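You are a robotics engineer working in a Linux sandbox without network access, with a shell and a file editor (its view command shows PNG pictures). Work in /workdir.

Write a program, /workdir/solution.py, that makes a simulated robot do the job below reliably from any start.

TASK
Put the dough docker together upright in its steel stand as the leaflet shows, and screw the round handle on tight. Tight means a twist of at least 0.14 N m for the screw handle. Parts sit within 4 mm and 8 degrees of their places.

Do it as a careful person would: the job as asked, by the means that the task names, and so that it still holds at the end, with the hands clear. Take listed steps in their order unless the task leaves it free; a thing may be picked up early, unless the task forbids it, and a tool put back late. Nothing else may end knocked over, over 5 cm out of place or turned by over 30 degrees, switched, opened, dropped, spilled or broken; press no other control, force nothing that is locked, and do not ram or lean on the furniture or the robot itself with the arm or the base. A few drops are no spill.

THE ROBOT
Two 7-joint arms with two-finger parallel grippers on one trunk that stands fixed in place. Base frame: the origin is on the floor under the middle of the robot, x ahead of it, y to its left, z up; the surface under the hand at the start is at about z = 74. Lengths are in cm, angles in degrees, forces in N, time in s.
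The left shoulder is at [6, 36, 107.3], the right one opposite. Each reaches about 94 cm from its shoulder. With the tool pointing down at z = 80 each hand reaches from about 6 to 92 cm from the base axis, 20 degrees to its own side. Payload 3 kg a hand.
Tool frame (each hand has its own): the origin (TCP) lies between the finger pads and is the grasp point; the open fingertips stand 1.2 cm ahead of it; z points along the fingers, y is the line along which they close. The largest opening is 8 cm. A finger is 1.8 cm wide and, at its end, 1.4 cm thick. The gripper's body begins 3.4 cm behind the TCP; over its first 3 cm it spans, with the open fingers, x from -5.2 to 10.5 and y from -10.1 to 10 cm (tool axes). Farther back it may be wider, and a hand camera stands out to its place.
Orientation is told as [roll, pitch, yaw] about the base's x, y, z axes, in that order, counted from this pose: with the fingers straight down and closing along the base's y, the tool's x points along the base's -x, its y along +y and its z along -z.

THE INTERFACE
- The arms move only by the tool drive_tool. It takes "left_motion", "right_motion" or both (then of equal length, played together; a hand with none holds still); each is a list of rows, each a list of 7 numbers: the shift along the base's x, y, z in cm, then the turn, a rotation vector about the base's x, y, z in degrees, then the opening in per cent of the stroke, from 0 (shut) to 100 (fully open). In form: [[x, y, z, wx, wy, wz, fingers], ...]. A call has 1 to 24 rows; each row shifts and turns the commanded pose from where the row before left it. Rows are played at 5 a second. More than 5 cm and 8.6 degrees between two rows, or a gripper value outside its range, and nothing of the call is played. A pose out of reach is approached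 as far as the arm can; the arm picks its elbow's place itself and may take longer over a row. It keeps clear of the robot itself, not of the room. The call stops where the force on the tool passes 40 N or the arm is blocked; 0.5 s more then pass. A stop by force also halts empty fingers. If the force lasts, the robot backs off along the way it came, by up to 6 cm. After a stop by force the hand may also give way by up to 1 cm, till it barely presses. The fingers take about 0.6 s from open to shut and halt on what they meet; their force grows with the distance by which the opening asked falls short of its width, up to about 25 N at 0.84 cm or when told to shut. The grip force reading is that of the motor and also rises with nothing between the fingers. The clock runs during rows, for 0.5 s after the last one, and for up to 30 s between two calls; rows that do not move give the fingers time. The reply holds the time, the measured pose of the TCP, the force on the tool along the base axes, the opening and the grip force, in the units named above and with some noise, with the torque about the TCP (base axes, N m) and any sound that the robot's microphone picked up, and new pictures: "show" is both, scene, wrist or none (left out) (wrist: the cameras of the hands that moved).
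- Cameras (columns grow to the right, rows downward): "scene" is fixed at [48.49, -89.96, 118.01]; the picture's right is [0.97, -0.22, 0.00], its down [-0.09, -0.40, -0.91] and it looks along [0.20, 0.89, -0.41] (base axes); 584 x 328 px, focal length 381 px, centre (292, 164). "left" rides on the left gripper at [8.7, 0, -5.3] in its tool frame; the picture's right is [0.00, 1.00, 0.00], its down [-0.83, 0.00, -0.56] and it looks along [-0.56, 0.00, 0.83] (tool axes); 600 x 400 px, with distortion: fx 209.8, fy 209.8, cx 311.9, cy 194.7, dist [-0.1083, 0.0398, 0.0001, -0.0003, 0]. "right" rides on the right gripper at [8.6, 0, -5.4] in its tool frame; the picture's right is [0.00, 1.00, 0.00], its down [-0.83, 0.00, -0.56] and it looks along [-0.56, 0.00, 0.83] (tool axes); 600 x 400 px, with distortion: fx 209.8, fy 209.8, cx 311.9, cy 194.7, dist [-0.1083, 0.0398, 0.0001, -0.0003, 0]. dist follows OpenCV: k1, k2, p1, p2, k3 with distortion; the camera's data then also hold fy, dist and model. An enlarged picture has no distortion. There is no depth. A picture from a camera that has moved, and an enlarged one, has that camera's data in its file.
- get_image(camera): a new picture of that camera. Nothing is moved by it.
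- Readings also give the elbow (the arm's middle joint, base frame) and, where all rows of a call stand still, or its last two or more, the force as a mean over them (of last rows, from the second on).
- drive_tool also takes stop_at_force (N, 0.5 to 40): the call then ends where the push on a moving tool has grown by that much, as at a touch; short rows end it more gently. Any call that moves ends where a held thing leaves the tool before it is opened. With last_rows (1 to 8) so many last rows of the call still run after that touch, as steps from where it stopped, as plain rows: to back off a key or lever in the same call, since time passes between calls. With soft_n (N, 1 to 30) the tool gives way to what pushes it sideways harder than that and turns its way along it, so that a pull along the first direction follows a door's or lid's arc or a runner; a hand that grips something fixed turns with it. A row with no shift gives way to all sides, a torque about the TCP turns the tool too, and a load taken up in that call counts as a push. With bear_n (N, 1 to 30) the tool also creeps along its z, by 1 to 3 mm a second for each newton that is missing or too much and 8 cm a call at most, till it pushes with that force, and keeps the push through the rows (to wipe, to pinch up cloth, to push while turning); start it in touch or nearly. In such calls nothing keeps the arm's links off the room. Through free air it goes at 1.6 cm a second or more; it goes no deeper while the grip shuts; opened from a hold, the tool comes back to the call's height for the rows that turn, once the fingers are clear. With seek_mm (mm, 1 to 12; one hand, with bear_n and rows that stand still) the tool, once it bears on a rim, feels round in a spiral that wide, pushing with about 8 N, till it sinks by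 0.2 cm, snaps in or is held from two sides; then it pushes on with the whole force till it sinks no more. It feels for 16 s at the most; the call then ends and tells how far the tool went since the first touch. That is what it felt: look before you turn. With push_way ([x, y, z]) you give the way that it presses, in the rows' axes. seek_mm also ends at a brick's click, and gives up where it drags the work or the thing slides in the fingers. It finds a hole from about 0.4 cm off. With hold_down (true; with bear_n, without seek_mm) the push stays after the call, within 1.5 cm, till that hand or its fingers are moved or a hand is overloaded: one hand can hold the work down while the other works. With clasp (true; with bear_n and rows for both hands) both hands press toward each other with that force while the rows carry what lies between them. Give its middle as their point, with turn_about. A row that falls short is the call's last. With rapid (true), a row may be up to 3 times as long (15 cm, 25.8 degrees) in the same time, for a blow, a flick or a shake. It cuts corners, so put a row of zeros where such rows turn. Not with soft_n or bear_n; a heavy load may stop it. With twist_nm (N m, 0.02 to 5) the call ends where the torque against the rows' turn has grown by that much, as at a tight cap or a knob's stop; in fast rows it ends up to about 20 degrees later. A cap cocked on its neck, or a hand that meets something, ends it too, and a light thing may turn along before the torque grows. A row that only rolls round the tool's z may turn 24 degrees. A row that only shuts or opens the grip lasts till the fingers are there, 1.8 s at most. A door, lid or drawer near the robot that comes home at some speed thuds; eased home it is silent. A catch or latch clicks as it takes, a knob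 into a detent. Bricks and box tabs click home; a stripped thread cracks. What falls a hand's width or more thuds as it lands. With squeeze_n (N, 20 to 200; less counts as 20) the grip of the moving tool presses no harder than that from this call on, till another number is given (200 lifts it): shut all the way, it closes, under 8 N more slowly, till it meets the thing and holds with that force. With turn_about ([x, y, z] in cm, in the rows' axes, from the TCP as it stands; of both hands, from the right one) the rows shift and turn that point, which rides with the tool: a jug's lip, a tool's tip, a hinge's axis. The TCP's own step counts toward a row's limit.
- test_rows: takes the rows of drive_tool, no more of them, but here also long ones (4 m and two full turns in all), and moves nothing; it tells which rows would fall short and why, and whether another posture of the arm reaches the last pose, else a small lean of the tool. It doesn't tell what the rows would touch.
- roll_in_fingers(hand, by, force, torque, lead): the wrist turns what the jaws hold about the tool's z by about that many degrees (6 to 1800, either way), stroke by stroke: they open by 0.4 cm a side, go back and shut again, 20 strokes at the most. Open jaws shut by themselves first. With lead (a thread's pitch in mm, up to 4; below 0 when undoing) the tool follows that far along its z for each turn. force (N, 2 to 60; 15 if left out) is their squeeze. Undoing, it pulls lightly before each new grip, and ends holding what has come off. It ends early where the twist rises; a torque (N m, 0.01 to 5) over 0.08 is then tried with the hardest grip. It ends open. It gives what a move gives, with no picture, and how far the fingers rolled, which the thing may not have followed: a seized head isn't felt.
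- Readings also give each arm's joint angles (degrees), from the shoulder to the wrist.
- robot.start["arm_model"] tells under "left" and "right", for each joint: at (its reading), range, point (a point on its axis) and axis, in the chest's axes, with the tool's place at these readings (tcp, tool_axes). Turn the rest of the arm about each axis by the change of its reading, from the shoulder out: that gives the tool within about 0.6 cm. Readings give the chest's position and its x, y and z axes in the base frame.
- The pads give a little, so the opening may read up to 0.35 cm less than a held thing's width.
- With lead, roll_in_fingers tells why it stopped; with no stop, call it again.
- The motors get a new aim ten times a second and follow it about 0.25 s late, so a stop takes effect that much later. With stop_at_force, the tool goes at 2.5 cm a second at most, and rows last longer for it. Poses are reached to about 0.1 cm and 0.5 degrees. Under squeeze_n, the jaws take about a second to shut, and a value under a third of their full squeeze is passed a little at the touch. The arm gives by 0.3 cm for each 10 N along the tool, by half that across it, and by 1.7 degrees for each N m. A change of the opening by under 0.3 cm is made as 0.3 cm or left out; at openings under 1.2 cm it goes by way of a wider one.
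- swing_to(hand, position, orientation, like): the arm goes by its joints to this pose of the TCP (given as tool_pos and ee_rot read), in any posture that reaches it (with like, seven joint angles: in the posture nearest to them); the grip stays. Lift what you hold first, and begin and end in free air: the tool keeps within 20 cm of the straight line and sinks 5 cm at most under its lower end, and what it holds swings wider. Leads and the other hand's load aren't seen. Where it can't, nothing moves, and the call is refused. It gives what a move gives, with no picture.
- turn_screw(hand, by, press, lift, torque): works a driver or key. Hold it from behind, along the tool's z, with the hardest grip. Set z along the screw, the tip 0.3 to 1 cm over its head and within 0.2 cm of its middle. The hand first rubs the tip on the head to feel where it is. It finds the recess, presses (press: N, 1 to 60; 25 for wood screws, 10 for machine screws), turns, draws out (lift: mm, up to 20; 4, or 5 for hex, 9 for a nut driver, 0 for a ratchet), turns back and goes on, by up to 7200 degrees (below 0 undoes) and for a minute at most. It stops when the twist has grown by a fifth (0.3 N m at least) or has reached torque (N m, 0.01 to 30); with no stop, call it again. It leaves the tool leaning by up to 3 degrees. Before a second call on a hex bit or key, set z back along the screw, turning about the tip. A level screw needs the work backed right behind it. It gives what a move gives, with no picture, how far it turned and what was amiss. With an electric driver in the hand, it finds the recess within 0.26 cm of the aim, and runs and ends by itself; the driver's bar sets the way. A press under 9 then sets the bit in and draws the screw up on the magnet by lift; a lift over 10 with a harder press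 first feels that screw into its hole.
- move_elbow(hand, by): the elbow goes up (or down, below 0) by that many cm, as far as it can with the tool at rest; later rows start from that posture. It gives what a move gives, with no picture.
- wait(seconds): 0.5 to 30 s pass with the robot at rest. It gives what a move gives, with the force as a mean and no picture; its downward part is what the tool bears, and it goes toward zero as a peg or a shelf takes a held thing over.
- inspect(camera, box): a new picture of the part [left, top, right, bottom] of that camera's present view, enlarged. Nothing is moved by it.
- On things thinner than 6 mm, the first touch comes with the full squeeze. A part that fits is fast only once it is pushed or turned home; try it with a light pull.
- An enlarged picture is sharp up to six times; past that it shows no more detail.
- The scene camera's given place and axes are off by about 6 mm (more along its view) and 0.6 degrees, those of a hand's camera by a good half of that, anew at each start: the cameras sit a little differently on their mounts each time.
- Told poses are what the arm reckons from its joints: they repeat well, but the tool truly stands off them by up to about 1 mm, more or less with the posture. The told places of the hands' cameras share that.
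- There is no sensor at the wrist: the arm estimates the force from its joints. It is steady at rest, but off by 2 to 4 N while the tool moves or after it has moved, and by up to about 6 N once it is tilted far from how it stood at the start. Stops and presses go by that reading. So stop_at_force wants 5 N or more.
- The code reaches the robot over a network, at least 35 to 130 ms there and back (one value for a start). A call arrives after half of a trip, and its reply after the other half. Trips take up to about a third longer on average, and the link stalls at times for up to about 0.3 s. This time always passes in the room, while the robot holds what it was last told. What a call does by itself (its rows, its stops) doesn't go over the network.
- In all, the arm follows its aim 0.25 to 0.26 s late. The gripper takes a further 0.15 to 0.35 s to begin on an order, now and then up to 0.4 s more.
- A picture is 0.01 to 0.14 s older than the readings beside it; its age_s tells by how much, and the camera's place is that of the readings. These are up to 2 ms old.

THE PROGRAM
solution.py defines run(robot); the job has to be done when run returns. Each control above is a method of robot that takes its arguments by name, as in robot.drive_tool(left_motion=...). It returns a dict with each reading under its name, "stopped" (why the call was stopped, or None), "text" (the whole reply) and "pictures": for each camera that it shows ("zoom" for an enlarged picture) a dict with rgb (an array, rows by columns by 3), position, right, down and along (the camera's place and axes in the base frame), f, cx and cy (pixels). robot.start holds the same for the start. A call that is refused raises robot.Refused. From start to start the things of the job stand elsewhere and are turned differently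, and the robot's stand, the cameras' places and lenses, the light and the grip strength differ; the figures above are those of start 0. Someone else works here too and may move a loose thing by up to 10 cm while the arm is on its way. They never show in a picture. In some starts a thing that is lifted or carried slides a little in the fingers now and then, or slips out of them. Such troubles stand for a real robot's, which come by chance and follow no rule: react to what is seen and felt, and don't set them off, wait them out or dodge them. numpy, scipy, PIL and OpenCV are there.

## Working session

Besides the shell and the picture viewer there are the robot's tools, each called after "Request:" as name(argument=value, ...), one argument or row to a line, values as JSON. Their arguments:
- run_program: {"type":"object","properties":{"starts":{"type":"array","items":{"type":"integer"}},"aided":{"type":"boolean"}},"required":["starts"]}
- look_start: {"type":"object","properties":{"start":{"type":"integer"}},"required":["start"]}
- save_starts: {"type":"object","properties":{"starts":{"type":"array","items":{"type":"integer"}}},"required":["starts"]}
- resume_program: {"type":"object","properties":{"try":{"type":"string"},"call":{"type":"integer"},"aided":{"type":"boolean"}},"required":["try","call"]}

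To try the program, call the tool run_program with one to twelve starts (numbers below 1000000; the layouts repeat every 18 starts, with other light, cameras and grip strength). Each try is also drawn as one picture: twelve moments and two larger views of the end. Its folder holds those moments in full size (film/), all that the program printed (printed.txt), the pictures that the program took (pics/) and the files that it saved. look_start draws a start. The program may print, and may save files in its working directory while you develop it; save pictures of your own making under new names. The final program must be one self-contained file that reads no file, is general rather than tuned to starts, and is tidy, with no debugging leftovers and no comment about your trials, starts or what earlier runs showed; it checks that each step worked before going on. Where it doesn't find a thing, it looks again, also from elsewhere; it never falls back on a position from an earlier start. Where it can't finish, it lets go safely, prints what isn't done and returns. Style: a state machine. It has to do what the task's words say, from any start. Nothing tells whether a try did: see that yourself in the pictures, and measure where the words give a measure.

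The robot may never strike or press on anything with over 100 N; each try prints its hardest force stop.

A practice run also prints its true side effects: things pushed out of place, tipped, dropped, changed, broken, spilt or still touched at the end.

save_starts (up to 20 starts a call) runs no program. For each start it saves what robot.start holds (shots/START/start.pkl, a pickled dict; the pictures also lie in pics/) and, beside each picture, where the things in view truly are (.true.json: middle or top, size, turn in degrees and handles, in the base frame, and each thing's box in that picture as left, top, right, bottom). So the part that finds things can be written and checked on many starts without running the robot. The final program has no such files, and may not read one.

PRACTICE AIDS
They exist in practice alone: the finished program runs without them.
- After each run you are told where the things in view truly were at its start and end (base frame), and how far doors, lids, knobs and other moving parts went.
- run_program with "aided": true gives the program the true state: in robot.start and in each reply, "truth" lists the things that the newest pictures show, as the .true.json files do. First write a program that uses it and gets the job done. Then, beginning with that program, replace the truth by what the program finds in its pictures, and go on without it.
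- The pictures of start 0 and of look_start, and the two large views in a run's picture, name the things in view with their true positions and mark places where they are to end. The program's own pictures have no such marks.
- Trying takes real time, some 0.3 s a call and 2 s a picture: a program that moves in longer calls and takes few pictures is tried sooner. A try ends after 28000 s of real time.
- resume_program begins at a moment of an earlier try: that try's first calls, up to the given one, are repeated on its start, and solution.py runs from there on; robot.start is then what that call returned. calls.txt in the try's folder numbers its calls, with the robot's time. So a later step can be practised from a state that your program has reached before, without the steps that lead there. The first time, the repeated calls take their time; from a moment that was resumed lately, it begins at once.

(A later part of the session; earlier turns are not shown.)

```bash
cd /workdir && ls && wc -l dev/p*.py && cat dev/p0_base.py dev/p1_vision.py
```

```text
build.py
dev
mont.py
pics
runs
shots
solution.py
start0
  113 dev/p0_base.py
  214 dev/p1_vision.py
  146 dev/p2_models.py
  242 dev/p3_arm.py
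  252 dev/p4_scene.py
  167 dev/p5_find.py
  263 dev/p6_job.py
 1397 total
"""Put the dough docker together in its stand and screw the handle on.

Lengths are in cm and angles in degrees. A "frame" is a 4x4 matrix; a "pose" is
[x, y, z, roll, pitch, yaw] of a tool, with the yaw counted on past a half turn.
"""
import itertools

import cv2
import numpy as np
from scipy import ndimage
from scipy.spatial.transform import Rotation

# ---------------------------------------------------------------- geometry

X, Y, Z = np.eye(3)
TOOL_DOWN = np.diag([-1.0, 1.0, -1.0])


def unit(v):
    return v / np.maximum(np.linalg.norm(v, axis=-1, keepdims=True), 1e-9)


def turn(vector):
    """Rotation matrix of a rotation vector."""
    return Rotation.from_rotvec(vector, degrees=True).as_matrix()


def turn_vector(matrix):
    return Rotation.from_matrix(matrix).as_rotvec(degrees=True)


def turn_onto(a, b):
    """The least rotation that takes direction a to direction b."""
    axis = np.cross(a, b)
    return turn(unit(axis if np.linalg.norm(axis) > 1e-9 else X) * angle(a, b))


def angle(a, b):
    return np.degrees(np.arccos(np.clip(unit(a) @ unit(b), -1, 1)))


def heading(v):
    return np.degrees(np.arctan2(v[..., 1], v[..., 0]))


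def wrap(a, period=360):
    return (a + period / 2) % period - period / 2


def apart(a, b):
    """Distance of two points as seen from above."""
    return np.linalg.norm(np.asarray(a)[..., :2] - np.asarray(b)[..., :2], axis=-1)


def frame(position=(0, 0, 0), rotation=np.eye(3)):
    """One frame, or many of many positions or rotations."""
    result = np.zeros(np.broadcast_shapes(np.shape(position)[:-1], np.shape(rotation)[:-2]) + (4, 4))
    result[..., :3, :3], result[..., :3, 3], result[..., 3, 3] = rotation, position, 1
    return result


def level(position, yaw=0.0):
    return frame(position, turn(np.multiply.outer(yaw, Z)))


def inverse(f):
    return frame(-f[:3, :3].T @ f[:3, 3], f[:3, :3].T)


def carry(f, points):
    """Points of frame f, told in the frame that f is told in."""
    return np.asarray(points) @ f[:3, :3].T + f[:3, 3]


def tool_axes(poses):
    return Rotation.from_euler("xyz", np.asarray(poses)[..., 3:], degrees=True).as_matrix() @ TOOL_DOWN


def frame_of(pose):
    return frame(pose[:3], tool_axes(pose))


def pose_of(f):
    turns = Rotation.from_matrix(f[..., :3, :3] @ TOOL_DOWN).as_euler("xyz", degrees=True)
    return np.concatenate([f[..., :3, 3], turns], axis=-1)


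def pose_near(f, other):
    """The pose of a frame, with the yaw that is nearest to another pose's."""
    pose = pose_of(f)
    pose[5] = other[5] + wrap(pose[5] - other[5])
    return pose


def shifted(pose, shift):
    return np.asarray(pose) + np.r_[shift, 0, 0, 0]


def circle(radius, z, count=48):
    a = np.arange(count) * 2 * np.pi / count
    return np.c_[radius * np.cos(a), radius * np.sin(a), np.full(count, z)]


def lathe(*profile, count=48):
    """Points on a round convex body with the given (radius, z) profile."""
    return np.vstack([circle(r, z, count) for r, z in profile])


def block(*values):
    """Every combination of the given values, one in each row."""
    return np.array(list(itertools.product(*values)), float)


# ---------------------------------------------------------------- pictures

WOOD = np.array([0.26, -0.41])  # log(R/G), log(B/G) of the table top in a neutral picture


def soft(value, width):
    return np.clip(0.5 + value / (2 * width), 0, 1)


class View:
    """An undistorted picture and the frame of its camera."""

    def __init__(self, picture, tone=(*WOOD, 4.85)):
        rgb = np.ascontiguousarray(picture["rgb"])
        self.f, self.centre = picture["f"], np.array([picture["cx"], picture["cy"]])
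        if picture.get("dist") is not None:
            lens = np.array([[self.f, 0, self.centre[0]], [0, self.f, self.centre[1]], [0, 0, 1]])
            rgb = cv2.undistort(rgb, lens, np.array(picture["dist"], float))
        axes = np.c_[picture["right"], picture["down"], picture["along"]]
        self.camera = frame(picture["position"], Rotation.from_matrix(axes).as_matrix())
        self.size = np.array(rgb.shape[1::-1])
        self.logs = np.log(cv2.GaussianBlur(rgb.astype(np.float32), (0, 0), 1.0 if self.f > 400 else 0.7) + 6)
        self.tone = tone  # the wood's two colour ratios and its log brightness in this camera
        self.hidden = np.zeros(rgb.shape[:2], np.uint8)
        self.maps = {}

    def seen_from(self, f):
        """The same view, with its camera told in frame f."""
        other = object.__new__(View)
        other.__dict__.update(self.__dict__, camera=inverse(f) @ self.camera)
        return other

    def local(self, points):
        return (points - self.camera[:3, 3]) @ self.camera[:3, :3]

    def project(self, points):
        p = self.local(points)
        return p[..., :2] / np.maximum(p[..., 2:], 0.3) * self.f + self.centre

    def inside(self, pixels, margin=2):
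        return np.all((pixels >= margin) & (pixels <= self.size - 1 - margin), axis=-1)

    def read(self, image, pixels):
        pixels = np.asarray(pixels, np.float32)
        flat = pixels.ndim == 2
        values = cv2.remap(image, pixels[None] if flat else pixels, None, cv2.INTER_LINEAR,
                           borderMode=cv2.BORDER_REPLICATE)
        return values[0] if flat else values

    def paint(self, bodies, mask=None):
        """Mask of convex bodies, each given by its points."""
        mask = np.zeros_like(self.hidden) if mask is None else mask
        for body in bodies:
            hull = cv2.convexHull(np.clip(self.project(body), -2e4, 2e4).astype(np.float32))
            cv2.fillConvexPoly(mask, np.round(hull * 8).astype(np.int32), 1, shift=3)
        return mask

    def colour(self, name):
        """How well each pixel shows the named colour, from 0 to 1."""
        if name not in self.maps:
            red = self.logs[..., 0] - self.logs[..., 1] + WOOD[0] - self.tone[0]
            blue = self.logs[..., 2] - self.logs[..., 1] + WOOD[1] - self.tone[1]
            light = self.logs.mean(2) - self.tone[2]
            grey = np.minimum.reduce([soft(blue - 0.6 * red + 0.38, 0.1), soft(red + 0.2, 0.1),
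                                      soft(0.13 - blue, 0.08), soft(0.3 - red, 0.08)])
            self.maps[name] = {
                "red": lambda: soft(red + 0.5 * blue - 0.33, 0.2),
                "blue": lambda: soft(blue - 0.4 * red - 0.22, 0.2),
                "green": lambda: np.minimum(soft(-0.15 - red, 0.15), soft(-0.1 - blue, 0.1)),
                "wood": lambda: np.minimum.reduce([soft(red - 0.1, 0.08), soft(0.55 - red, 0.1),
                                                   soft(-0.25 - blue, 0.08), soft(light + 0.8, 0.2)]),
                "grey": lambda: grey,
                "pale": lambda: np.minimum(grey, soft(light + 0.6, 0.2)),
                "black": lambda: np.minimum(grey, soft(-0.4 - light, 0.2)),
                "dark": lambda: soft(-0.75 - light, 0.6),
                "any": lambda: np.zeros_like(light),
            }[name]().astype(np.float32)
        return self.maps[name]

    def layers(self, name):
        """The three log colours and the named colour's map, as one image."""
        if (name, "layers") not in self.maps:
            self.maps[name, "layers"] = np.dstack([self.logs, self.colour(name)])
        return self.maps[name, "layers"]


class Shape:
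    """A thing's edges: the outline of its convex bodies, and lines on its faces.

    The plain bodies lack its colour. A line is given as its points, the normals of the face that it
    lies on, and whether the colour ends there.
    """

    def __init__(self, colour, bodies=(), lines=(), plain=()):
        self.colour, self.lines = colour, list(lines)
        self.bodies = list(bodies) + list(plain)
        self.coloured = [True] * len(bodies) + [False] * len(plain)

    def edges(self, place, view, count=160):
        """Points along the edges in view, their outward normals, and whether the colour ends there."""
        pieces = []
        for body, coloured in zip(self.bodies, self.coloured):
            hull = cv2.convexHull(view.project(carry(place, body)).astype(np.float32), returnPoints=False).ravel()
            pieces.append((body[hull], body[np.roll(hull, -1)], np.tile((coloured, True), (len(hull), 1))))
        eye = carry(inverse(place), view.camera[:3, 3])
        for line, face, coloured in self.lines:
            k = np.flatnonzero((unit(eye - line) * face).sum(1)[:-1] > 0.12)
            pieces.append((line[k], line[k + 1], np.tile((coloured, False), (len(k), 1))))
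        starts, ends, flags = (np.vstack(column) for column in zip(*pieces))
        if not len(starts):
            return starts, starts[:, :2], flags[:, 0]
        a, b = view.project(carry(place, starts)), view.project(carry(place, ends))
        lengths = np.minimum(np.linalg.norm(b - a, axis=1), 900)
        run = np.cumsum(lengths)
        marks = np.arange(1.0, run[-1], np.clip(run[-1] / count, 2, 12))
        k = np.searchsorted(run, marks)
        points = ends[k] - ((run[k] - marks) / lengths[k])[:, None] * (ends - starts)[k]
        normals = unit(b - a)[k, ::-1] * [1, -1]
        pixels = view.project(carry(place, points))
        keep = view.inside(pixels)
        if keep.any():
            keep &= view.read(view.hidden, pixels) == 0
            if len(self.bodies) > 1:
                whole = view.paint([carry(place, body) for body in self.bodies])
                keep &= ~flags[k, 1] | (view.read(whole, np.round(pixels + 2.2 * normals)) == 0)
        return points[keep], normals[keep], flags[k, 0][keep]


def edge_strength(view, colour, pixels, normals, coloured, reach):
    """Offsets along each normal and how much an edge shows there, from 0 to 1."""
    step = max(1.0, reach / 16)
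    offsets = np.arange(-reach - step, reach + step + 0.01, step)
    profile = view.read(view.layers(colour), pixels[:, None] + offsets[:, None] * normals[:, None])
    change = profile[:, 2:] - profile[:, :-2]
    contrast = np.linalg.norm(change[..., :3], axis=2)
    contrast = contrast / (contrast + 0.14)
    if colour == "any":
        return offsets[1:-1], contrast
    ending = np.clip(-change[..., 3], 0, None)
    share = (coloured * (0.55 - 0.4 * profile[:, -1, 3]))[:, None]
    return offsets[1:-1], (1 - share) * contrast + share * ending / (ending + 0.1)


def find_edges(view, colour, pixels, normals, coloured, reach):
    """For each pixel: how far along its normal the likeliest edge lies, and its strength."""
    offsets, strength = edge_strength(view, colour, pixels, normals, coloured, reach)
    rows = np.arange(len(pixels))
    peaks = np.zeros_like(strength)
    peaks[:, 1:-1] = strength[:, 1:-1] * (strength[:, 1:-1] >= np.maximum(strength[:, :-2], strength[:, 2:]))
    best = np.clip(np.argmax(peaks * (1 - 0.45 * (offsets / reach) ** 2), axis=1), 1, len(offsets) - 2)
    left, top, right = (strength[rows, best + i] for i in (-1, 0, 1))
    between = np.clip(0.5 * (left - right) / np.minimum(left - 2 * top + right, -1e-6), -0.5, 0.5)
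    return offsets[best] + between * (offsets[1] - offsets[0]), peaks[rows, best]


def best_shift(view, shape, place, reach):
    """The shift in the picture, up to reach pixels, that lays the shape best on edges."""
    points, normals, coloured = shape.edges(place, view)
    if len(points) < 10:
        return np.zeros(2)
    span = int(reach * 1.42) + 2
    offsets, strength = edge_strength(view, shape.colour, view.project(carry(place, points)), normals, coloured, span)
    line = np.arange(-reach, reach + 0.01, max(1.0, reach / 30))
    shifts = np.stack(np.meshgrid(line, line), -1).reshape(-1, 2)
    column = (shifts @ normals.T - offsets[0]) / (offsets[1] - offsets[0])
    votes = view.read(strength.astype(np.float32) ** 2,
                      np.dstack([column, np.broadcast_to(np.arange(len(points)), column.shape)])).mean(1)
    return shifts[np.argmax(votes * (1 - 0.1 * (shifts ** 2).sum(1) / reach ** 2))]


def fit(sights, guess, spread, reaches=(16, 10, 6, 4, 3), search=0.0, slack=1.0):
    """Lay a thing on its edges in several views; gives its frame and the share of edge that is met.

    sights: (view, shape) pairs. spread: how far the guess may be off, as three shifts and three
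    turns. search: how far to look for it first. slack: scales how far the views may disagree.
    """
    place = guess.copy()
    ranges = np.array([np.linalg.norm(view.local(place[:3, 3])) for view, _ in sights])
    scales = np.array([view.f for view, _ in sights]) / ranges
    shifts = np.array([best_shift(view, shape, place, min(search * scale, 110)) if search else np.zeros(2)
                       for (view, shape), scale in zip(sights, scales)])
    loose = np.repeat(slack * scales * (0.005 + 0.0025 * ranges), 2)
    prior = 1 / np.r_[spread, loose] ** 2
    met = [0.0]
    for reach in reaches:
        normal, gradient, met = np.diag(prior), np.zeros(len(prior)), []
        off = np.r_[place[:3, 3] - guess[:3, 3], turn_vector(place[:3, :3] @ guess[:3, :3].T), shifts.ravel()]
        for i, (view, shape) in enumerate(sights):
            points, normals, coloured = shape.edges(place, view)
            if len(points) < 10:
                met.append(0.0)
                continue
            points = carry(place, points)
            pixels = view.project(points) + shifts[i]
            miss, strength = find_edges(view, shape.colour, pixels, normals, coloured, reach)
            local = view.local(points)
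            pull = np.c_[normals, -(normals * local[:, :2]).sum(1) / local[:, 2]] * (view.f / local[:, 2:])
            pull = pull @ view.camera[:3, :3].T
            rows = np.zeros((len(points), len(prior)))
            rows[:, :3] = pull
            rows[:, 3:6] = np.radians(np.cross(points - place[:3, 3], pull))
            rows[:, 6 + 2 * i:8 + 2 * i] = normals
            trust = np.clip(strength / 0.3 - 1, 0, 1)
            weight = trust / (1 + (miss / (0.4 * reach)) ** 2) * 60 / len(points)
            normal += rows.T @ (rows * weight[:, None])
            gradient += rows.T @ (weight * miss)
            met.append(np.mean(trust * np.exp(-0.5 * (miss / 1.5) ** 2)))
        step = np.linalg.solve(normal, gradient - prior * off)
        place = frame(place[:3, 3] + step[:3], turn(step[3:6]) @ place[:3, :3])
        shifts = shifts + step[6:].reshape(-1, 2)
    discord = np.max(np.abs(shifts.ravel()) / loose)
    return place, 0.5 * (np.mean(met) + np.min(met)) / (1 + (discord / 6) ** 4)
```

```bash
cd /workdir && cat dev/p2_models.py dev/p3_arm.py
```

```text
# ---------------------------------------------------------------- the things of the job


class Solid:
    """An upright prism on a rounded rectangle; with no half sides it is a cylinder."""

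    def __init__(self, radius, low, high, half=(0, 0), at=(0, 0)):
        self.radius, self.low, self.high, self.half, self.at = radius, low, high, np.array(half), np.array(at)
        ring = circle(radius, 0, 48) @ turn(Z * 3.75)
        ring[:, :2] += np.sign(ring[:, :2]) * half + at
        self.points = np.vstack([ring + Z * low, ring + Z * high])

    def distance(self, points):
        side = np.linalg.norm(np.maximum(np.abs(points[..., :2] - self.at) - self.half, 0), axis=-1) - self.radius
        up = np.maximum(self.low - points[..., 2], points[..., 2] - self.high)
        return np.hypot(np.maximum(side, 0), np.maximum(up, 0)) + np.minimum(np.maximum(side, up), 0)

    def rim(self, side):
        """The edge of its top (1) or bottom (-1) face."""
        return self.points[np.r_[0:48, 0] + 48 * (side > 0)], side * Z, False

    def rims(self):
        return [self.rim(1), self.rim(-1)]


class Kind:
    """A sort of thing: the room it takes, how it looks and, for a part, how it is held.

    A part's z runs up the axle. width lies between the jaws, grips are the places along z where it may
    be held, azimuths the ways round z, and it fits in its place at every multiple of period.
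    """

    def __init__(self, name, solids, shape, width=0.0, grips=(0.0,), azimuths=range(0, 360, 15), period=15):
        self.name, self.solids, self.shape = name, solids, shape
        self.width, self.grips, self.azimuths, self.period = width, grips, azimuths, period
        self.points = np.vstack([solid.points for solid in solids])
        self.low, self.high = self.points[:, 2].min(), self.points[:, 2].max()
        self.radius = apart(self.points, (0, 0)).max()

    def distance(self, points):
        return np.min([solid.distance(points) for solid in self.solids], axis=0)


def ring_kind(name, colour, radius):
    body, bore = Solid(radius, -0.5, 0.5), Solid(0.54, -0.5, 0.5)
    return Kind(name, [body], Shape(colour, [body.points], body.rims() + bore.rims()), width=2 * radius)


def pin_wheel_kind():
    boss, hub, bore = Solid(1.09, -0.7, 0.7), Solid(1.8, -0.4, 0.4), Solid(0.53, -0.7, 0.7)
    pin = lathe((0.36, 1.6), (0.36, 2.075), (0.2, 2.67), (0.12, 2.75), count=12) @ turn(Y * 90).T
    shape = Shape("grey", [boss.points, hub.points] + [pin @ turn(Z * a).T for a in range(0, 360, 30)],
                  boss.rims() + hub.rims() + bore.rims())
    return Kind("pin wheel", [boss, Solid(2.75, -0.3, 0.3)], shape, width=5.4, azimuths=range(15, 360, 30), period=30)


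def handle_kind():
    """Its steel ferrule is at the lower end."""
    ferrule, flutes, bore = Solid(1.18, -3.5, -3.0), Solid(1.235, -1.5, 2.6), Solid(0.42, -3.5, -2.0)
    grip, seam = lathe((1.18, -3.0), (1.18, 3.05), (0.8, 3.5)), ferrule.rim(1)[0]
    shape = Shape("black", [grip, flutes.points], [ferrule.rim(-1), bore.rim(-1), (seam[::-1], unit(seam[::-1] * [1, 1, 0]), True)],
                  plain=[ferrule.points])
    return Kind("handle", [Solid(1.18, -3.5, 3.05), flutes, Solid(0.8, 3.05, 3.5)], shape, width=2.4, grips=(1.9, 0.0))


def axle_kind():
    """Its frame lies at the tip of the thread."""
    solids = [Solid(0.4, -1.4, 0), Solid(0.5, -12, -1.4), Solid(1.3, -12.6, -12), Solid(0.3, -19.6, -12.6, half=(0.6, 0.9))]
    return Kind("axle", solids, axle_shape(-19.6), width=1.0, grips=(-3.0,), period=180)


def axle_shape(lowest):
    """The axle from its tip down to where it is hidden."""
    collar, thread = Solid(1.3, -12.6, -12), lathe((0.4, -1.4), (0.4, -0.1), (0.3, 0))
    rod = Solid(0.5, max(lowest, -12), -1.4).points
    if lowest > -12.1:
        return Shape("any", [thread, rod], [Solid(0.3, -1, 0).rim(1)])
    grip = np.vstack([Solid(radius, z, -12.6, half=(0.6, 0.9)).points for radius, z in ((0.3, lowest + 0.15), (0.15, lowest))])
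    return Shape("black", [grip], [collar.rim(1)], plain=[collar.points, rod, thread])


def board_kind(name, length, pegs, extras=()):
    plate = Solid(1.3, 0, 1.2, half=(length / 2 - 1.3, 8.7))
    solids = [plate, *extras] + [Solid(0.4, 1.2, 2.0, at=peg) for peg in pegs]
    return Kind(name, solids, Shape("green", [solid.points for solid in (plate, *extras)], [plate.rim(1)]))


def stand_kind():
    disc, boss = Solid(7.0, 0, 2.0), Solid(2.6, 2.0, 5.2)
    return Kind("stand", [disc, boss], Shape("grey", [disc.points, boss.points], [disc.rim(1), boss.rim(1)]))


def leaflet_kind():
    """Its frame lies in the middle of the sheet's foot, with x up the sheet."""
    sheet = Solid(0.1, -12, 0, half=(15.0, 20.9), at=(15.1, 0))
    return Kind("leaflet", [sheet], Shape("grey", [block((0.2, 30.25), (-21, 21), (0,))]))


def pads_shape(gap):
    """The edges of the two black finger pads, in the tool's frame."""
    seams = np.array([[[0.861, 0.945, 0.8], [0.871, 0.94, -0.45]], [[0.7, 0.8, -0.534], [-0.7, 0.8, -0.535]],
                      [[0.86, 0.1, 1.014], [0.86, 0.7, 1.029]], [[-0.84, 0.6, -0.517], [-0.84, 0.05, -0.503]]])
    seams = seams + Y * gap / 2
    return Shape("dark", lines=[(line, unit(X - Z), True) for line in (*seams, *(seams * [1, -1, 1])[:, ::-1])])


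GUIDE, SPACER = ring_kind("guide wheel", "red", 2.6), ring_kind("spacer", "blue", 1.1)
PIN_WHEEL, HANDLE, AXLE = pin_wheel_kind(), handle_kind(), axle_kind()
STAND, LEAFLET = stand_kind(), leaflet_kind()
HOLDER = Solid(0.05, 1.2, 4.2, half=(1.85, 2.15), at=(7, 5.5))
AXLE_BOARD = board_kind("axle board", 23, [(0, -4), (0, 1.5), (0, 7), (-7.5, -4), (-7.5, 5.5)],
                        [HOLDER, Solid(1.7, 1.2, 2.8, at=(7, -3.5))])
PIN_BOARD = board_kind("pin wheel board", 21, [(4, -5), (4, 4), (-6, 4), (-6, -5)])
SOCKET = Shape("any", lines=[Solid(2.57, 2, 5.2).rim(1), Solid(0.01, 1, 5.2, half=(0.94, 1.24)).rim(1)])
STANDING_AXLE = axle_shape(-15.4)
TABLE = 74.0
SOCKET_FLOOR = 1.0  # over the table
LEAFLET_LEAN = 61.1  # from the level
COLLAR_TOP, THREAD = -12.0, 1.4  # along the axle

# The leaflet's steps, from the stand up.
ORDER = [AXLE, GUIDE, PIN_WHEEL, SPACER, PIN_WHEEL, SPACER, PIN_WHEEL, SPACER, PIN_WHEEL, GUIDE, HANDLE]


class Thing:
    """A thing in the room, and the views in which it was measured."""

    def __init__(self, kind, place):
        self.kind, self.place, self.views = kind, place, []

    @property
    def middle(self):
        return carry(self.place, Z * (self.kind.low + self.kind.high) / 2)

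    @property
    def points(self):
        return carry(self.place, self.kind.points)

    @property
    def bodies(self):
        return [carry(self.place, solid.points) for solid in self.kind.solids]

    def distance(self, points):
        return self.kind.distance(carry(inverse(self.place), points))


# ---------------------------------------------------------------- the arms

UPPER_ARM, FOREARM, WRIST_BACK, WRIST_SIDE = 32.66, 39.28, 20.7, 8.8
STROKE = 8.0


class Setback(Exception):
    """A step did not work; the message says what was seen or felt."""


def balls(points, radius):
    return np.c_[points, np.full(len(points), radius)]


def carry_balls(axes, origins, spheres):
    """Balls of one frame, laid out for each of many frames."""
    centres = spheres[:, :3] @ np.swapaxes(axes, -1, -2) + origins[:, None]
    return np.dstack([centres, np.broadcast_to(spheres[:, 3], centres.shape[:2])])


# The gripper's body, the camera and the last link as balls in the tool's frame, margins included.
PALM = np.vstack([balls(block((-0.8, 0.8), np.linspace(-9.1, 9.1, 13), (-4.4,)), 1.3),
                  balls(block((0,), np.linspace(-7.4, 7.4, 7), (-7.2,)), 3.5),
                  balls(block((-2.6, -4.2), (-0.9, 0.9), (-4.5, -6.6)), 1.6)])
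CAMERA = np.vstack([balls([[9.1, 0, -6.1]], 2.6), balls([[4.5, 0, -9.5], [7.0, 0, -8.8]], 2.2)])
FLANGE = balls([[0, 0, -13], [0, 0, -18]], 5.2)


def finger_balls(width, gap):
    """Points of the room that the fingers sweep when they close from gap to width."""
    across = (-0.9, -0.3, 0.3, 0.9)
    parts = [block(across, np.linspace(width / 2, gap / 2 + 1.4, 6), (1.2,))]
    parts += [block(across, (width / 2, gap / 2 + 0.7, gap / 2 + out), (z,))
              for z, out in ((0.3, 1.45), (-0.6, 1.55), (-1.5, 2.1), (-2.5, 2.6))]
    points = np.vstack(parts)
    return balls(np.vstack([points, points * [1, -1, 1]]), 0.0)


def hand_bodies(gap):
    """What the hand's own camera sees of the hand, as convex bodies in the tool's frame."""
    pad = block((-0.9, 0.9), (gap / 2, gap / 2 + 1.5), (-0.55, 1.2))
    shank = np.vstack([block((-0.9, 0.9), (gap / 2 + 0.1, gap / 2 + 1.55), (-0.5,)),
                       block((-1.1, 1.1), (gap / 2 + 0.1, gap / 2 + 2.7), (-2.4, -3.5))])
    return [pad, shank, pad * [1, -1, 1], shank * [1, -1, 1], block((-5.2, 2.3), (-10, 10), (-3.3, -6))]


class Arm:
    """One arm with its gripper and its camera."""

    def __init__(self, robot, side):
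        start, model = robot.start, robot.start["arm_model"][side]
        self.robot, self.side, self.readings = robot, side, dict(start)
        self.shoulder = carry(frame(start["chest position"], np.transpose(start["chest axes"])), model["point"][0])
        self.outward = np.sign(self.shoulder[1])
        self.sense = np.sign(np.dot(model["axis"][6], model["tool_axes"][2]))
        self.twists = np.sort(self.sense * np.array(model["range"][6]))
        self.knob = balls([[2.5, 5.5 * self.outward, -13], [5.0, 4.0 * self.outward, -13]], 4.2)
        self.lens = start["pictures"][side]
        self.aim = self.pose
        self.asked_gap = min(self.gap, STROKE)
        self.mount = inverse(self.tool) @ View(self.lens).camera
        self.correction = np.eye(4)
        self.tone = (*WOOD, 4.85)
        self.held = None  # the part in the fingers, placed in the tool's frame

    # ---- readings

    def call(self, control, **arguments):
        reply = getattr(self.robot, control)(**arguments)
        self.readings.update(reply)
        return reply

    def reading(self, name):
        return np.array(self.readings[f"{self.side}_{name}"], float)

    @property
    def gap(self):
        return float(self.reading("finger_gap"))

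    @property
    def pose(self):
        pose = np.r_[self.reading("tool_pos"), self.reading("ee_rot")]
        yaw = heading(pose[:3] - self.shoulder) - self.sense * self.reading("joint angles")[6]
        pose[5] = yaw + wrap(pose[5] - yaw)
        return pose

    @property
    def tool(self):
        return frame_of(self.pose)

    @property
    def home(self):
        return np.array([42, self.shoulder[1], 102, 0, 0, 0.0])

    # ---- what the arm can do

    def posture(self, poses):
        """The wrist's centre, the forearm's way back, the wrist's side and the stretch, with the elbow up."""
        along = tool_axes(poses)[..., 2]
        hub = poses[:, :3] - WRIST_BACK * along
        back = unit(unit(self.shoulder - hub) + 0.7 * Z)
        for _ in range(3):
            side = unit(back - (back * along).sum(1, keepdims=True) * along)
            wrist = hub + WRIST_SIDE * side
            stretch = np.linalg.norm(self.shoulder - wrist, axis=1)
            inward = unit(self.shoulder - wrist)
            upward = unit(Z - inward[:, 2:] * inward)
            rise = np.arccos(np.clip((stretch ** 2 + FOREARM ** 2 - UPPER_ARM ** 2) / (2 * stretch * FOREARM), -1, 1))
            rise = rise[:, None] + np.radians(12.1)
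            back = np.cos(rise) * inward + np.sin(rise) * upward
        return wrist, back, side, stretch

    def strain(self, poses):
        """How hard each pose is on the joints: near 0 when easy, infinite beyond their reach."""
        axes = tool_axes(poses)
        wrist, back, side, stretch = self.posture(poses)
        bearing = heading(wrist - self.shoulder)
        twist = np.degrees(np.arctan2(-(side * axes[..., 1]).sum(1), (side * axes[..., 0]).sum(1)))
        twist = bearing - poses[:, 5] + wrap(twist - bearing + poses[:, 5])
        spare = np.minimum(twist - self.twists[0], self.twists[1] - twist)
        bend = np.degrees(np.arccos(np.clip(-(back * axes[..., 2]).sum(1), -1, 1)))
        unflipped = (np.cross(axes[..., 2], side) * np.cross(self.shoulder - wrist, Z)).sum(1) > 0.25 * stretch
        fits = ((stretch > 27) & (stretch < 70.8) & (spare > 10) & (bend > 22) & (bend < 150) & unflipped
                & (poses[:, 1] * self.outward > -20))
        cost = (np.clip(stretch - 66, 0, None) * 0.8 + np.clip(40 - spare, 0, None) * 0.05
                + np.clip(40 - bend, 0, None) * 0.1 + np.abs(twist) * 0.012)
        return np.where(fits, cost, np.inf)

    def body(self, poses, fingers):
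        """The hand and the forearm as balls, for each pose."""
        axes = tool_axes(poses)
        wrist, back, side, _ = self.posture(poses)
        hinge = np.cross(axes[..., 2], side)
        centres = [wrist + k * hinge for k in (-7.5, 0, 7.5)] + [wrist - WRIST_SIDE * side - 2 * axes[..., 2]]
        centres += [wrist + d * back + k * hinge for d in (8, 16, 24) for k in (-5, 5)]
        forearm = np.dstack([np.stack(centres, 1), np.full((len(poses), len(centres)), 6.6)])
        hand = np.vstack([fingers, PALM, CAMERA, FLANGE, self.knob])
        return np.hstack([carry_balls(axes, poses[:, :3], hand), forearm])

    def load(self):
        """The fingers as they stand and what they hold, as balls in the tool's frame."""
        fingers = finger_balls(self.gap, max(self.gap, self.asked_gap))
        return fingers if self.held is None else np.vstack([fingers, balls(self.held.points[::4], 0.0)])

    # ---- moving

    def rows_to(self, start, goal, step):
        path = np.linspace(start, goal, 9)
        axes = tool_axes(path)
        swing = np.linalg.norm(turn_vector(axes[1:] @ np.swapaxes(axes[:-1], 1, 2)), axis=1).max() * 8
        count = int(np.ceil(max(np.linalg.norm(goal[:3] - start[:3]) / step, swing / 8.2, 1)))
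        marks = np.r_[0:count, count - 0.3, count] / count if count > 1 else np.array([0.0, 1.0])
        path = start + marks[:, None] * (goal - start)
        axes = tool_axes(path)
        return np.c_[np.diff(path[:, :3], axis=0), turn_vector(axes[1:] @ np.swapaxes(axes[:-1], 1, 2)),
                     np.full(len(path) - 1, 100 * self.asked_gap / STROKE)]

    def drive(self, *route, step=4.5, **guard):
        """Go straight from pose to pose; False if something stopped the arm."""
        route = [self.aim] + [np.array(pose, float) for pose in route]
        rows = np.vstack([self.rows_to(a, b, step) for a, b in zip(route, route[1:])])
        for first in range(0, len(rows), 24):
            if self.call("drive_tool", **{f"{self.side}_motion": rows[first:first + 24].tolist()}, **guard)["stopped"]:
                self.aim = self.pose
                break
        else:
            self.aim = route[-1]
        if self.held is not None and self.gap < self.held.kind.width - 0.6:
            name, self.held = self.held.kind.name, None
            raise Setback(f"the {name} slipped out of the fingers")
        return not self.readings["stopped"]

    def go(self, *route, within=0.6, step=4.5):
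        """Go through free air, and correct what the joints leave undone at the end."""
        goal = np.array(route[-1], float)
        for _ in range(4):
            if not self.drive(*route, step=step):
                raise Setback(f"the {self.side} arm was stopped: {self.readings['stopped']}")
            miss = goal - self.pose
            if np.linalg.norm(miss[:3]) < within and np.abs(miss[3:]).max() < 0.3 + 5 * within:
                return
            self.aim, route = goal - miss, [goal]
        if np.linalg.norm(miss[:3]) > 1:
            self.aim = self.pose
            raise Setback(f"the {self.side} arm fell short of its pose")

    def set_gap(self, gap):
        self.asked_gap = float(np.clip(gap, 0, STROKE))
        self.drive(self.aim)

    def release(self, gap=STROKE):
        self.held = None
        self.set_gap(gap)

    # ---- looking

    def pixels(self, local):
        """Where points of the camera's frame lie in its distorted picture."""
        k1, k2 = self.lens["dist"][:2]
        flat = local[..., :2] / np.maximum(local[..., 2:], 0.3)
        spread = np.minimum((flat ** 2).sum(-1, keepdims=True), 4)
        return flat * (1 + k1 * spread + k2 * spread ** 2) * self.lens["f"] + [self.lens["cx"], self.lens["cy"]]

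    def picture(self, points=None, margin=1.0):
        """The whole picture, or an enlarged one of the given points and a margin round them."""
        if points is None:
            return self.call("get_image", camera=self.side)["pictures"][self.side]
        size = np.array(self.lens["rgb"].shape[1::-1], float)
        local = carry(inverse(self.tool @ self.mount @ self.correction), points)
        pixels = np.clip(self.pixels(local), 0, size)
        low, high = pixels.min(0), pixels.max(0)
        pad = margin * self.lens["f"] / max(np.median(local[:, 2]), 3)
        half = np.clip(((high - low + 2 * pad) / size).max(), 0.17, 0.98) * size / 2
        middle = np.clip((low + high) / 2, half, size - half)
        box = np.round(np.r_[middle - half, middle + half]).astype(int).tolist()
        return self.call("inspect", camera=self.side, box=box)["pictures"]["zoom"]

    def look(self, points=None, margin=1.0, past_held=True):
        """A view with the camera's true place, in which the hand (and what it holds) is masked."""
        view = View(self.picture(points, margin), self.tone)
        view.camera = view.camera @ self.correction
        view.tool = self.tool
        bodies = hand_bodies(self.gap) + (self.held.bodies if self.held and past_held else [])
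        view.hidden = cv2.dilate(view.paint([carry(view.tool, body) for body in bodies]), np.ones((9, 9), np.uint8))
        return view

    def calibrate(self):
        """Find how the camera truly sits from the finger pads, whose places are known."""
        sights = []
        for gap, sides in ((2.0, [(1, -1)]), (STROKE, [(1,), (-1,)])):
            self.set_gap(gap)
            for side in sides:
                pads = np.vstack([hand_bodies(self.gap)[0] * [1, sign, 1] for sign in side])
                view = View(self.picture(carry(self.tool, pads), 0.4), self.tone)
                sights.append((view.seen_from(self.tool), pads_shape(self.gap)))
        spread = [0.4, 0.4, 0.4, 0.3, 0.3, 0.3]
        seen, _ = fit(sights, np.eye(4), spread, reaches=(12, 8, 5), search=0.8)
        seen, score = fit(sights, seen, spread, reaches=(6, 4, 3, 3), slack=0.05)
        self.correction = inverse(self.mount) @ inverse(seen) @ self.mount
        return score
```

```bash
cd /workdir && cat dev/p4_scene.py
```

```text
# ---------------------------------------------------------------- the table, and where a hand can go on it


class Scene:
    """What is known of the table and of the things on it."""

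    def __init__(self, arms):
        self.arms = arms
        self.stand = self.leaflet = None
        self.boards, self.loose, self.built = [], [], []
        self.bare = np.zeros((0, 3))  # places with bare table all round them

    @property
    def fixtures(self):
        return [thing for thing in (self.stand, self.leaflet, *self.boards, *self.built) if thing]

    def distance(self, points, without=()):
        """How far each point is from the table and from all on it."""
        result = points[..., 2] - TABLE
        for thing in self.fixtures + self.loose:
            if thing not in without:
                corners = thing.points
                near = np.all((points > corners.min(0) - 10) & (points < corners.max(0) + 10), axis=-1)
                result[near] = np.minimum(result[near], thing.distance(points[near]))
        return result

    def room(self, spheres, without=()):
        return (self.distance(spheres[..., :3], without) - spheres[..., 3]).min(-1)

    def rate(self, arm, frames, fingers, without=()):
        """The poses of many tool frames and the cost of each: infinite where out of reach or touching."""
        options = pose_of(frames) + np.multiply.outer([-360, 0, 360], [0, 0, 0, 0, 0, 1])[:, None]
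        strain = np.maximum(*[arm.strain(shifted(options, Z * up).reshape(-1, 6)) for up in (0, 5)]).reshape(3, -1)
        poses, cost = options[strain.argmin(0), np.arange(len(frames))], strain.min(0)
        open_ = np.flatnonzero(np.isfinite(cost))
        if len(open_):
            body = arm.body(poses[open_], fingers)
            clear = self.room(body, without) > 0.1
            cost[open_[~clear]] = np.inf
            cost[open_[clear]] += 14 * np.clip(0.62 - self.room(body[clear] + [0, 0, 0.5, 0], without), 0, None)
        return poses, cost

    def route(self, arm, goal, without=()):
        """A clear way to a pose: straight if that will do, else up, across and down."""
        here, fingers = arm.aim, arm.load()
        lowest = max(min(here[2], goal[2]), TABLE + 9)
        routes = [[goal]] if apart(here, goal) < 1 or min(here[2], goal[2]) >= lowest else []
        for height in np.arange(lowest, TABLE + 42, 3.0):
            routes.append([shifted(pose, Z * max(height - pose[2], 0)) for pose in (here, goal)] + [goal])
        ends = self.room(arm.body(np.array([here, goal]), fingers), without)
        for route in routes:
            a, b = ([here] + route)[-2:] if len(route) == 1 else route[:2]
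            path = np.linspace(a, b, int(max(np.linalg.norm((b - a)[:3]) / 1.5, np.abs(b - a)[3:].max() / 6)) + 2)
            if self.room(arm.body(path, fingers), without).min() >= min(2.2, ends.min() - 0.05 if len(route) == 1 else 9):
                return [pose for pose, last in zip(route, [here] + route) if np.abs(pose - last).max() > 1e-6] or [goal]
        raise Setback(f"there is no clear way for the {arm.side} arm")

    # ---- what the pictures show

    def update(self, views):
        """Bring the scene up to date from whole pictures of the table."""
        stand, leaflet, boards = find_stand(views), find_leaflet(views), find_boards(views)
        if stand and not (self.stand and apart(stand.middle, self.stand.middle) < 0.8):
            for part in self.built:
                part.place = stand.place @ inverse(self.stand.place) @ part.place
            self.stand = stand
        self.leaflet, self.boards = leaflet or self.leaflet, boards or self.boards
        if not (self.stand and self.leaflet and self.boards):
            raise Setback("the stand, the leaflet and the two boards are not all in sight")
        axles = [] if self.built else [Thing(AXLE, self.boards[0].place @ frame((*HOLDER.at, HOLDER.low - AXLE.low)))]
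        screens = [body for thing in (self.stand, *self.built, *axles) for body in thing.bodies]
        screens.append(carry(self.leaflet.place, LEAFLET.shape.bodies[0]))
        top = find_table_top(views) * (self.leaflet.distance(GRID + Z * TABLE) > 0)
        top *= np.min([apart(GRID, arm.shoulder) for arm in self.arms], axis=0) < 92
        self.bare = (GRID + Z * TABLE)[::5, ::5][top[::5, ::5] > 9]
        self.loose = [next((known for known in self.loose if known.views and known.kind is part.kind
                            and apart(known.middle, part.middle) < 1.2), part)
                      for part in axles + find_loose(Plan(views, screens), top > 2)]

    def find_mouth(self, views):
        """Where the next part enters: the stand's socket or the axle's tip, fitted in close views."""
        if not views:
            raise Setback("there is no clear view of the part's place")
        if self.built:
            thing, shape = self.built[0], axle_shape(max(self.stack_top, -6))
            guesses = [frame(off) @ thing.place for off in block((0, -0.4, 0.4), (0, -0.4, 0.4), (0,))]
            spread, search = (0.3, 0.3, 0.1, 0.5, 0.5, 0.01), 0.25
        else:
            thing, shape = self.stand, SOCKET
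            guesses = [thing.place @ level((0, 0, 0), yaw) for yaw in range(0, 180, 30)]
            spread, search = (0.4, 0.4, 0.08, 0.05, 0.05, 10), 0.8
        place, score = max((fit([(view, shape) for view in views], guess, spread, search=search) for guess in guesses),
                           key=lambda result: result[1])
        if score < GOOD_FIT:
            raise Setback(f"the {thing.kind.name} is not where it was")
        if self.built:
            foot = carry(self.stand.place, Z * SOCKET_FLOOR)
            thing.place = frame(place[:3, 3], turn_onto(Z, place[:3, 3] - foot) @ self.stand.place[:3, :3])
            return place[:3, 3]
        thing.place = level((*place[:2, 3], TABLE), heading(place[:, 0]))
        return carry(place, Z * STAND.high)

    # ---- where the parts belong

    @property
    def stack_top(self):
        """How high the stack reaches, along the axle."""
        return COLLAR_TOP + sum(part.kind.high - part.kind.low for part in self.built[1:])

    def seat(self, kind):
        """The frame in which the next part ends."""
        stand = self.stand.place
        if kind is AXLE:
            return level(stand[:3, 3] + Z * (SOCKET_FLOOR - AXLE.low), heading(stand[:, 0]))
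        return level(carry(self.built[0].place, Z * (self.stack_top - kind.low)), heading(stand[:, 0]))

    def plan_mount(self, arm, kind, held):
        """The best yaw at which a part, held so, goes in its place: (cost, yaw, pose)."""
        if angle(-Z, held[:3, 2]) > (6 if kind is HANDLE else 48):
            return np.inf, None, None
        seat = self.seat(kind)
        position = seat[:3, 3] + Z
        if kind is not AXLE:
            position[2] = max(position[2], self.built[0].place[2, 3] - 2.5)
        yaws = heading(seat[:, 0]) + np.arange(0, 360, kind.period)
        poses, cost = self.rate(arm, level(position, yaws) @ inverse(held), finger_balls(kind.width, kind.width + 1))
        best = np.argmin(cost)
        return cost[best] + 0.06 * angle(-Z, held[:3, 2]), yaws[best], poses[best]

    def free_spots(self, arm, kind):
        """Places where a part can be put down, with how well an arm could then take it to the axle."""
        spots = self.bare[np.isfinite(arm.strain(np.c_[self.bare + 2 * Z, np.zeros((len(self.bare), 3))]))]
        things = self.fixtures + self.loose
        space = np.min([thing.distance(spots + 0.6 * Z) for thing in things], axis=0)
        cost = np.where(space > kind.radius + 2.5, np.clip(kind.radius + 9 - space, 0, None), np.inf)
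        upright = np.zeros((len(spots) + 1, 6))
        upright[:, :3] = np.vstack([spots + 2 * Z, self.stand.place[:3, 3] + 25 * Z])
        onward = [other.strain(upright) for other in self.arms]
        cost += np.min([strain[:-1] + strain[-1] for strain in onward], axis=0) + 0.05 * apart(spots, upright[-1])
        chosen = []
        for i in np.argsort(cost):
            if np.isfinite(cost[i]) and len(chosen) < 6 and all(apart(spots[i], spots[j]) > 6 for j in chosen):
                chosen.append(i)
        return spots[chosen], cost[chosen]

    def plan_set_down(self, arm, kind, held):
        """The best way to put a part down so that it can be taken better: (cost, pose, its frame there)."""
        spots, spot_cost = self.free_spots(arm, kind)
        if not len(spots):
            return np.inf, None, None
        slants = {HANDLE: (0, -90, 90), AXLE: (-90, 90)}.get(kind, range(-50, 51, 10))
        square = turn(Z * (90 - heading(held[1, :3])))
        spot, yaw, slant = block(range(len(spots)), range(0, 360, 15), slants).T
        spot = spot.astype(int)
        axes = turn(np.outer(yaw, Z)) @ turn(np.outer(slant, Y)) @ square
        heights = -(axes[:, 2] @ kind.points.T).min(1)
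        places = frame(spots[spot] + np.outer(heights, Z), axes)
        tools = frame(Z * 0.25) @ places @ inverse(held)
        lean = np.degrees(np.arccos(np.clip(-tools[:, 2, 2], -1, 1)))
        spot, slant, axes, places, tools, lean = (a[lean < 76] for a in (spot, slant, axes, places, tools, lean))
        if not len(tools):
            return np.inf, None, None
        poses, cost = self.rate(arm, tools, finger_balls(kind.width, min(kind.width + 2, STROKE)))
        cost += 30 + spot_cost[spot] + 0.04 * lean
        if kind in (HANDLE, AXLE):
            askew = np.abs(wrap(heading(axes[:, :, 2]) - heading(spots[spot] - arm.shoulder)))
            cost += (slant != 0) * (40 + 0.1 * askew + 0.5 * np.abs(apart(spots[spot], arm.shoulder) - 50))
        else:
            cost += 0.1 * np.abs(slant)
        best = np.argmin(cost)
        return cost[best], shifted(poses[best], -0.25 * Z), places[best]

    # ---- how to take a part

    def sunk(self, part):
        """How far a part seems sunk into what it rests on, which only the arm's own errors can make it."""
        points = part.points
        outer = apart(part.kind.points, (0, 0)) > min(1.0, 0.8 * part.kind.radius)
        return np.clip(-self.distance(points[outer], [part]).min(), -0.25, 0.35)

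    def grasps(self, arm, part):
        """All ways to take a part, cheapest first: (cost, the part's frame in the tool's, pose, gap)."""
        kind, place = part.kind, frame(Z * self.sunk(part)) @ part.place
        azimuth, tilt, grip, lift = block(kind.azimuths, range(-140, 141, 10), kind.grips, LIFTS).T
        if kind in (GUIDE, SPACER, HANDLE) and place[2, 2] < 0.99:
            azimuth += heading(place[2, :3])
        axes = place[:3, :3] @ turn(np.outer(azimuth, Z)) @ turn(np.outer(tilt, Y)) @ TOOL_DOWN
        upward = unit(Z - axes[:, 2, 1:2] * axes[..., 1])
        tools = frame(carry(place, np.outer(grip, Z)) + lift[:, None] * upward, axes)
        lean, roll = np.degrees(np.arccos(np.clip(-axes[:, 2, 2], -1, 1))), np.degrees(np.arcsin(np.abs(axes[:, 2, 1])))
        on_pad = lift * np.abs((upward * axes[..., 0]).sum(1)) < 0.57
        keep = np.flatnonzero(on_pad & (lean < 58) & (roll < 24))
        found = []
        for play, penalty in ((0.9, 0), (0.4, 2.5)):
            gap = kind.width + 2 * play
            poses, cost = self.rate(arm, tools[keep], finger_balls(kind.width, gap), [part])
            palm = carry_balls(axes[keep], tools[keep, :3, 3], np.vstack([PALM, CAMERA]))
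            cost[(kind.distance(carry(inverse(place), palm[..., :3])) - palm[..., 3]).min(1) < 0] = np.inf
            cost += penalty + 0.04 * lean[keep] + 0.12 * roll[keep] + 3 * lift[keep]
            found += [(cost[i], inverse(tools[k]) @ place, poses[i], gap) for i, k in enumerate(keep) if cost[i] < np.inf]
        return sorted(found, key=lambda grasp: grasp[0])

    def plan_pick(self, part):
        """The best arm and grasp for a part, with a view to what comes after: (arm, held, pose, gap)."""
        best, least, kind = None, np.inf, part.kind
        for arm in self.arms:
            onward = {}
            for cost, held, pose, gap in self.grasps(arm, part):
                if cost >= least:
                    break
                key = (*np.round(held[:3, :3 if kind is AXLE else 0].ravel(), 2), *np.round(held[:3, 2], 2), *np.round(held[:3, 3] / 1.5))
                if key not in onward:
                    onward[key] = self.plan_mount(arm, kind, held)[0]
                    if np.isinf(onward[key]) and cost + 30 < least:
                        onward[key] = self.plan_set_down(arm, kind, held)[0]
                if cost + onward[key] < least:
                    best, least = (arm, held, pose, gap), cost + onward[key]
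        return best

    # ---- where to look from

    def vantages(self, arm, points, attitude, height, without=(), used=()):
        """Two poses at this attitude and height from which the camera sees the points well and from two sides."""
        middle, axes = points.mean(0), tool_axes(np.r_[0, 0, 0, attitude])
        camera = frame(rotation=axes) @ arm.mount
        drop = height + camera[2, 3] - middle[2]
        slope, bearing = block((0.2, 0.45, 0.7, 1.0, 1.4), range(-180, 180, 20)).T
        eyes = middle + drop * (slope[:, None] * turn(np.outer(bearing + attitude[2], Z))[..., 0] + Z)
        poses = np.c_[eyes - camera[:3, 3], np.tile(attitude, (len(eyes), 1))]
        marks = points[::max(1, len(points) // 13)]
        pixels = arm.pixels((marks - eyes[:, None]) @ camera[:3, :3])
        seen = np.all((pixels > 12) & (pixels < np.array(arm.lens["rgb"].shape[1::-1]) - 12), axis=-1)
        lengths = np.linalg.norm(eyes[:, None] - marks, axis=-1)[..., None, None]
        rays = marks[:, None] + unit(eyes[:, None] - marks)[:, :, None] * (0.8 + (lengths - 5) * np.linspace(0, 1, 36)[:, None])
        seen &= self.distance(rays, without).min(-1) > 0.1
        near = (rays - poses[:, None, None, :3]) @ axes
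        seen &= ~np.any([np.all((near > body.min(0) - 0.3) & (near < body.max(0) + 0.3), axis=-1).any(-1)
                         for body in hand_bodies(arm.asked_gap) + (arm.held.bodies if arm.held else [])], axis=0)
        worth = 3 * seen.mean(1) - 0.5 * np.abs(slope - 0.6) - 0.02 * arm.strain(poses)
        worth -= sum(0.6 * (np.linalg.norm(eyes - view.camera[:3, 3], axis=1) < 0.25 * drop) for view in used)
        worth[(self.room(arm.body(poses, arm.load())) < 1.5) | (seen.mean(1) < 0.4)] = -np.inf
        sight = unit(eyes - middle)
        pairs = worth[:, None] + worth + np.minimum(np.degrees(np.arccos(np.clip(sight @ sight.T, -1, 1))), 45) / 25
        pairs -= 0.003 * apart(poses, arm.aim)[:, None]
        if not np.isfinite(pairs.max()):
            return []
        return [poses[i] for i in np.unravel_index(np.argmax(pairs), pairs.shape)]


LIFTS = (0.3, 0.5, 0.7, 0.85, 1.0, 1.12)  # how far the TCP may stand over the place that is gripped
```

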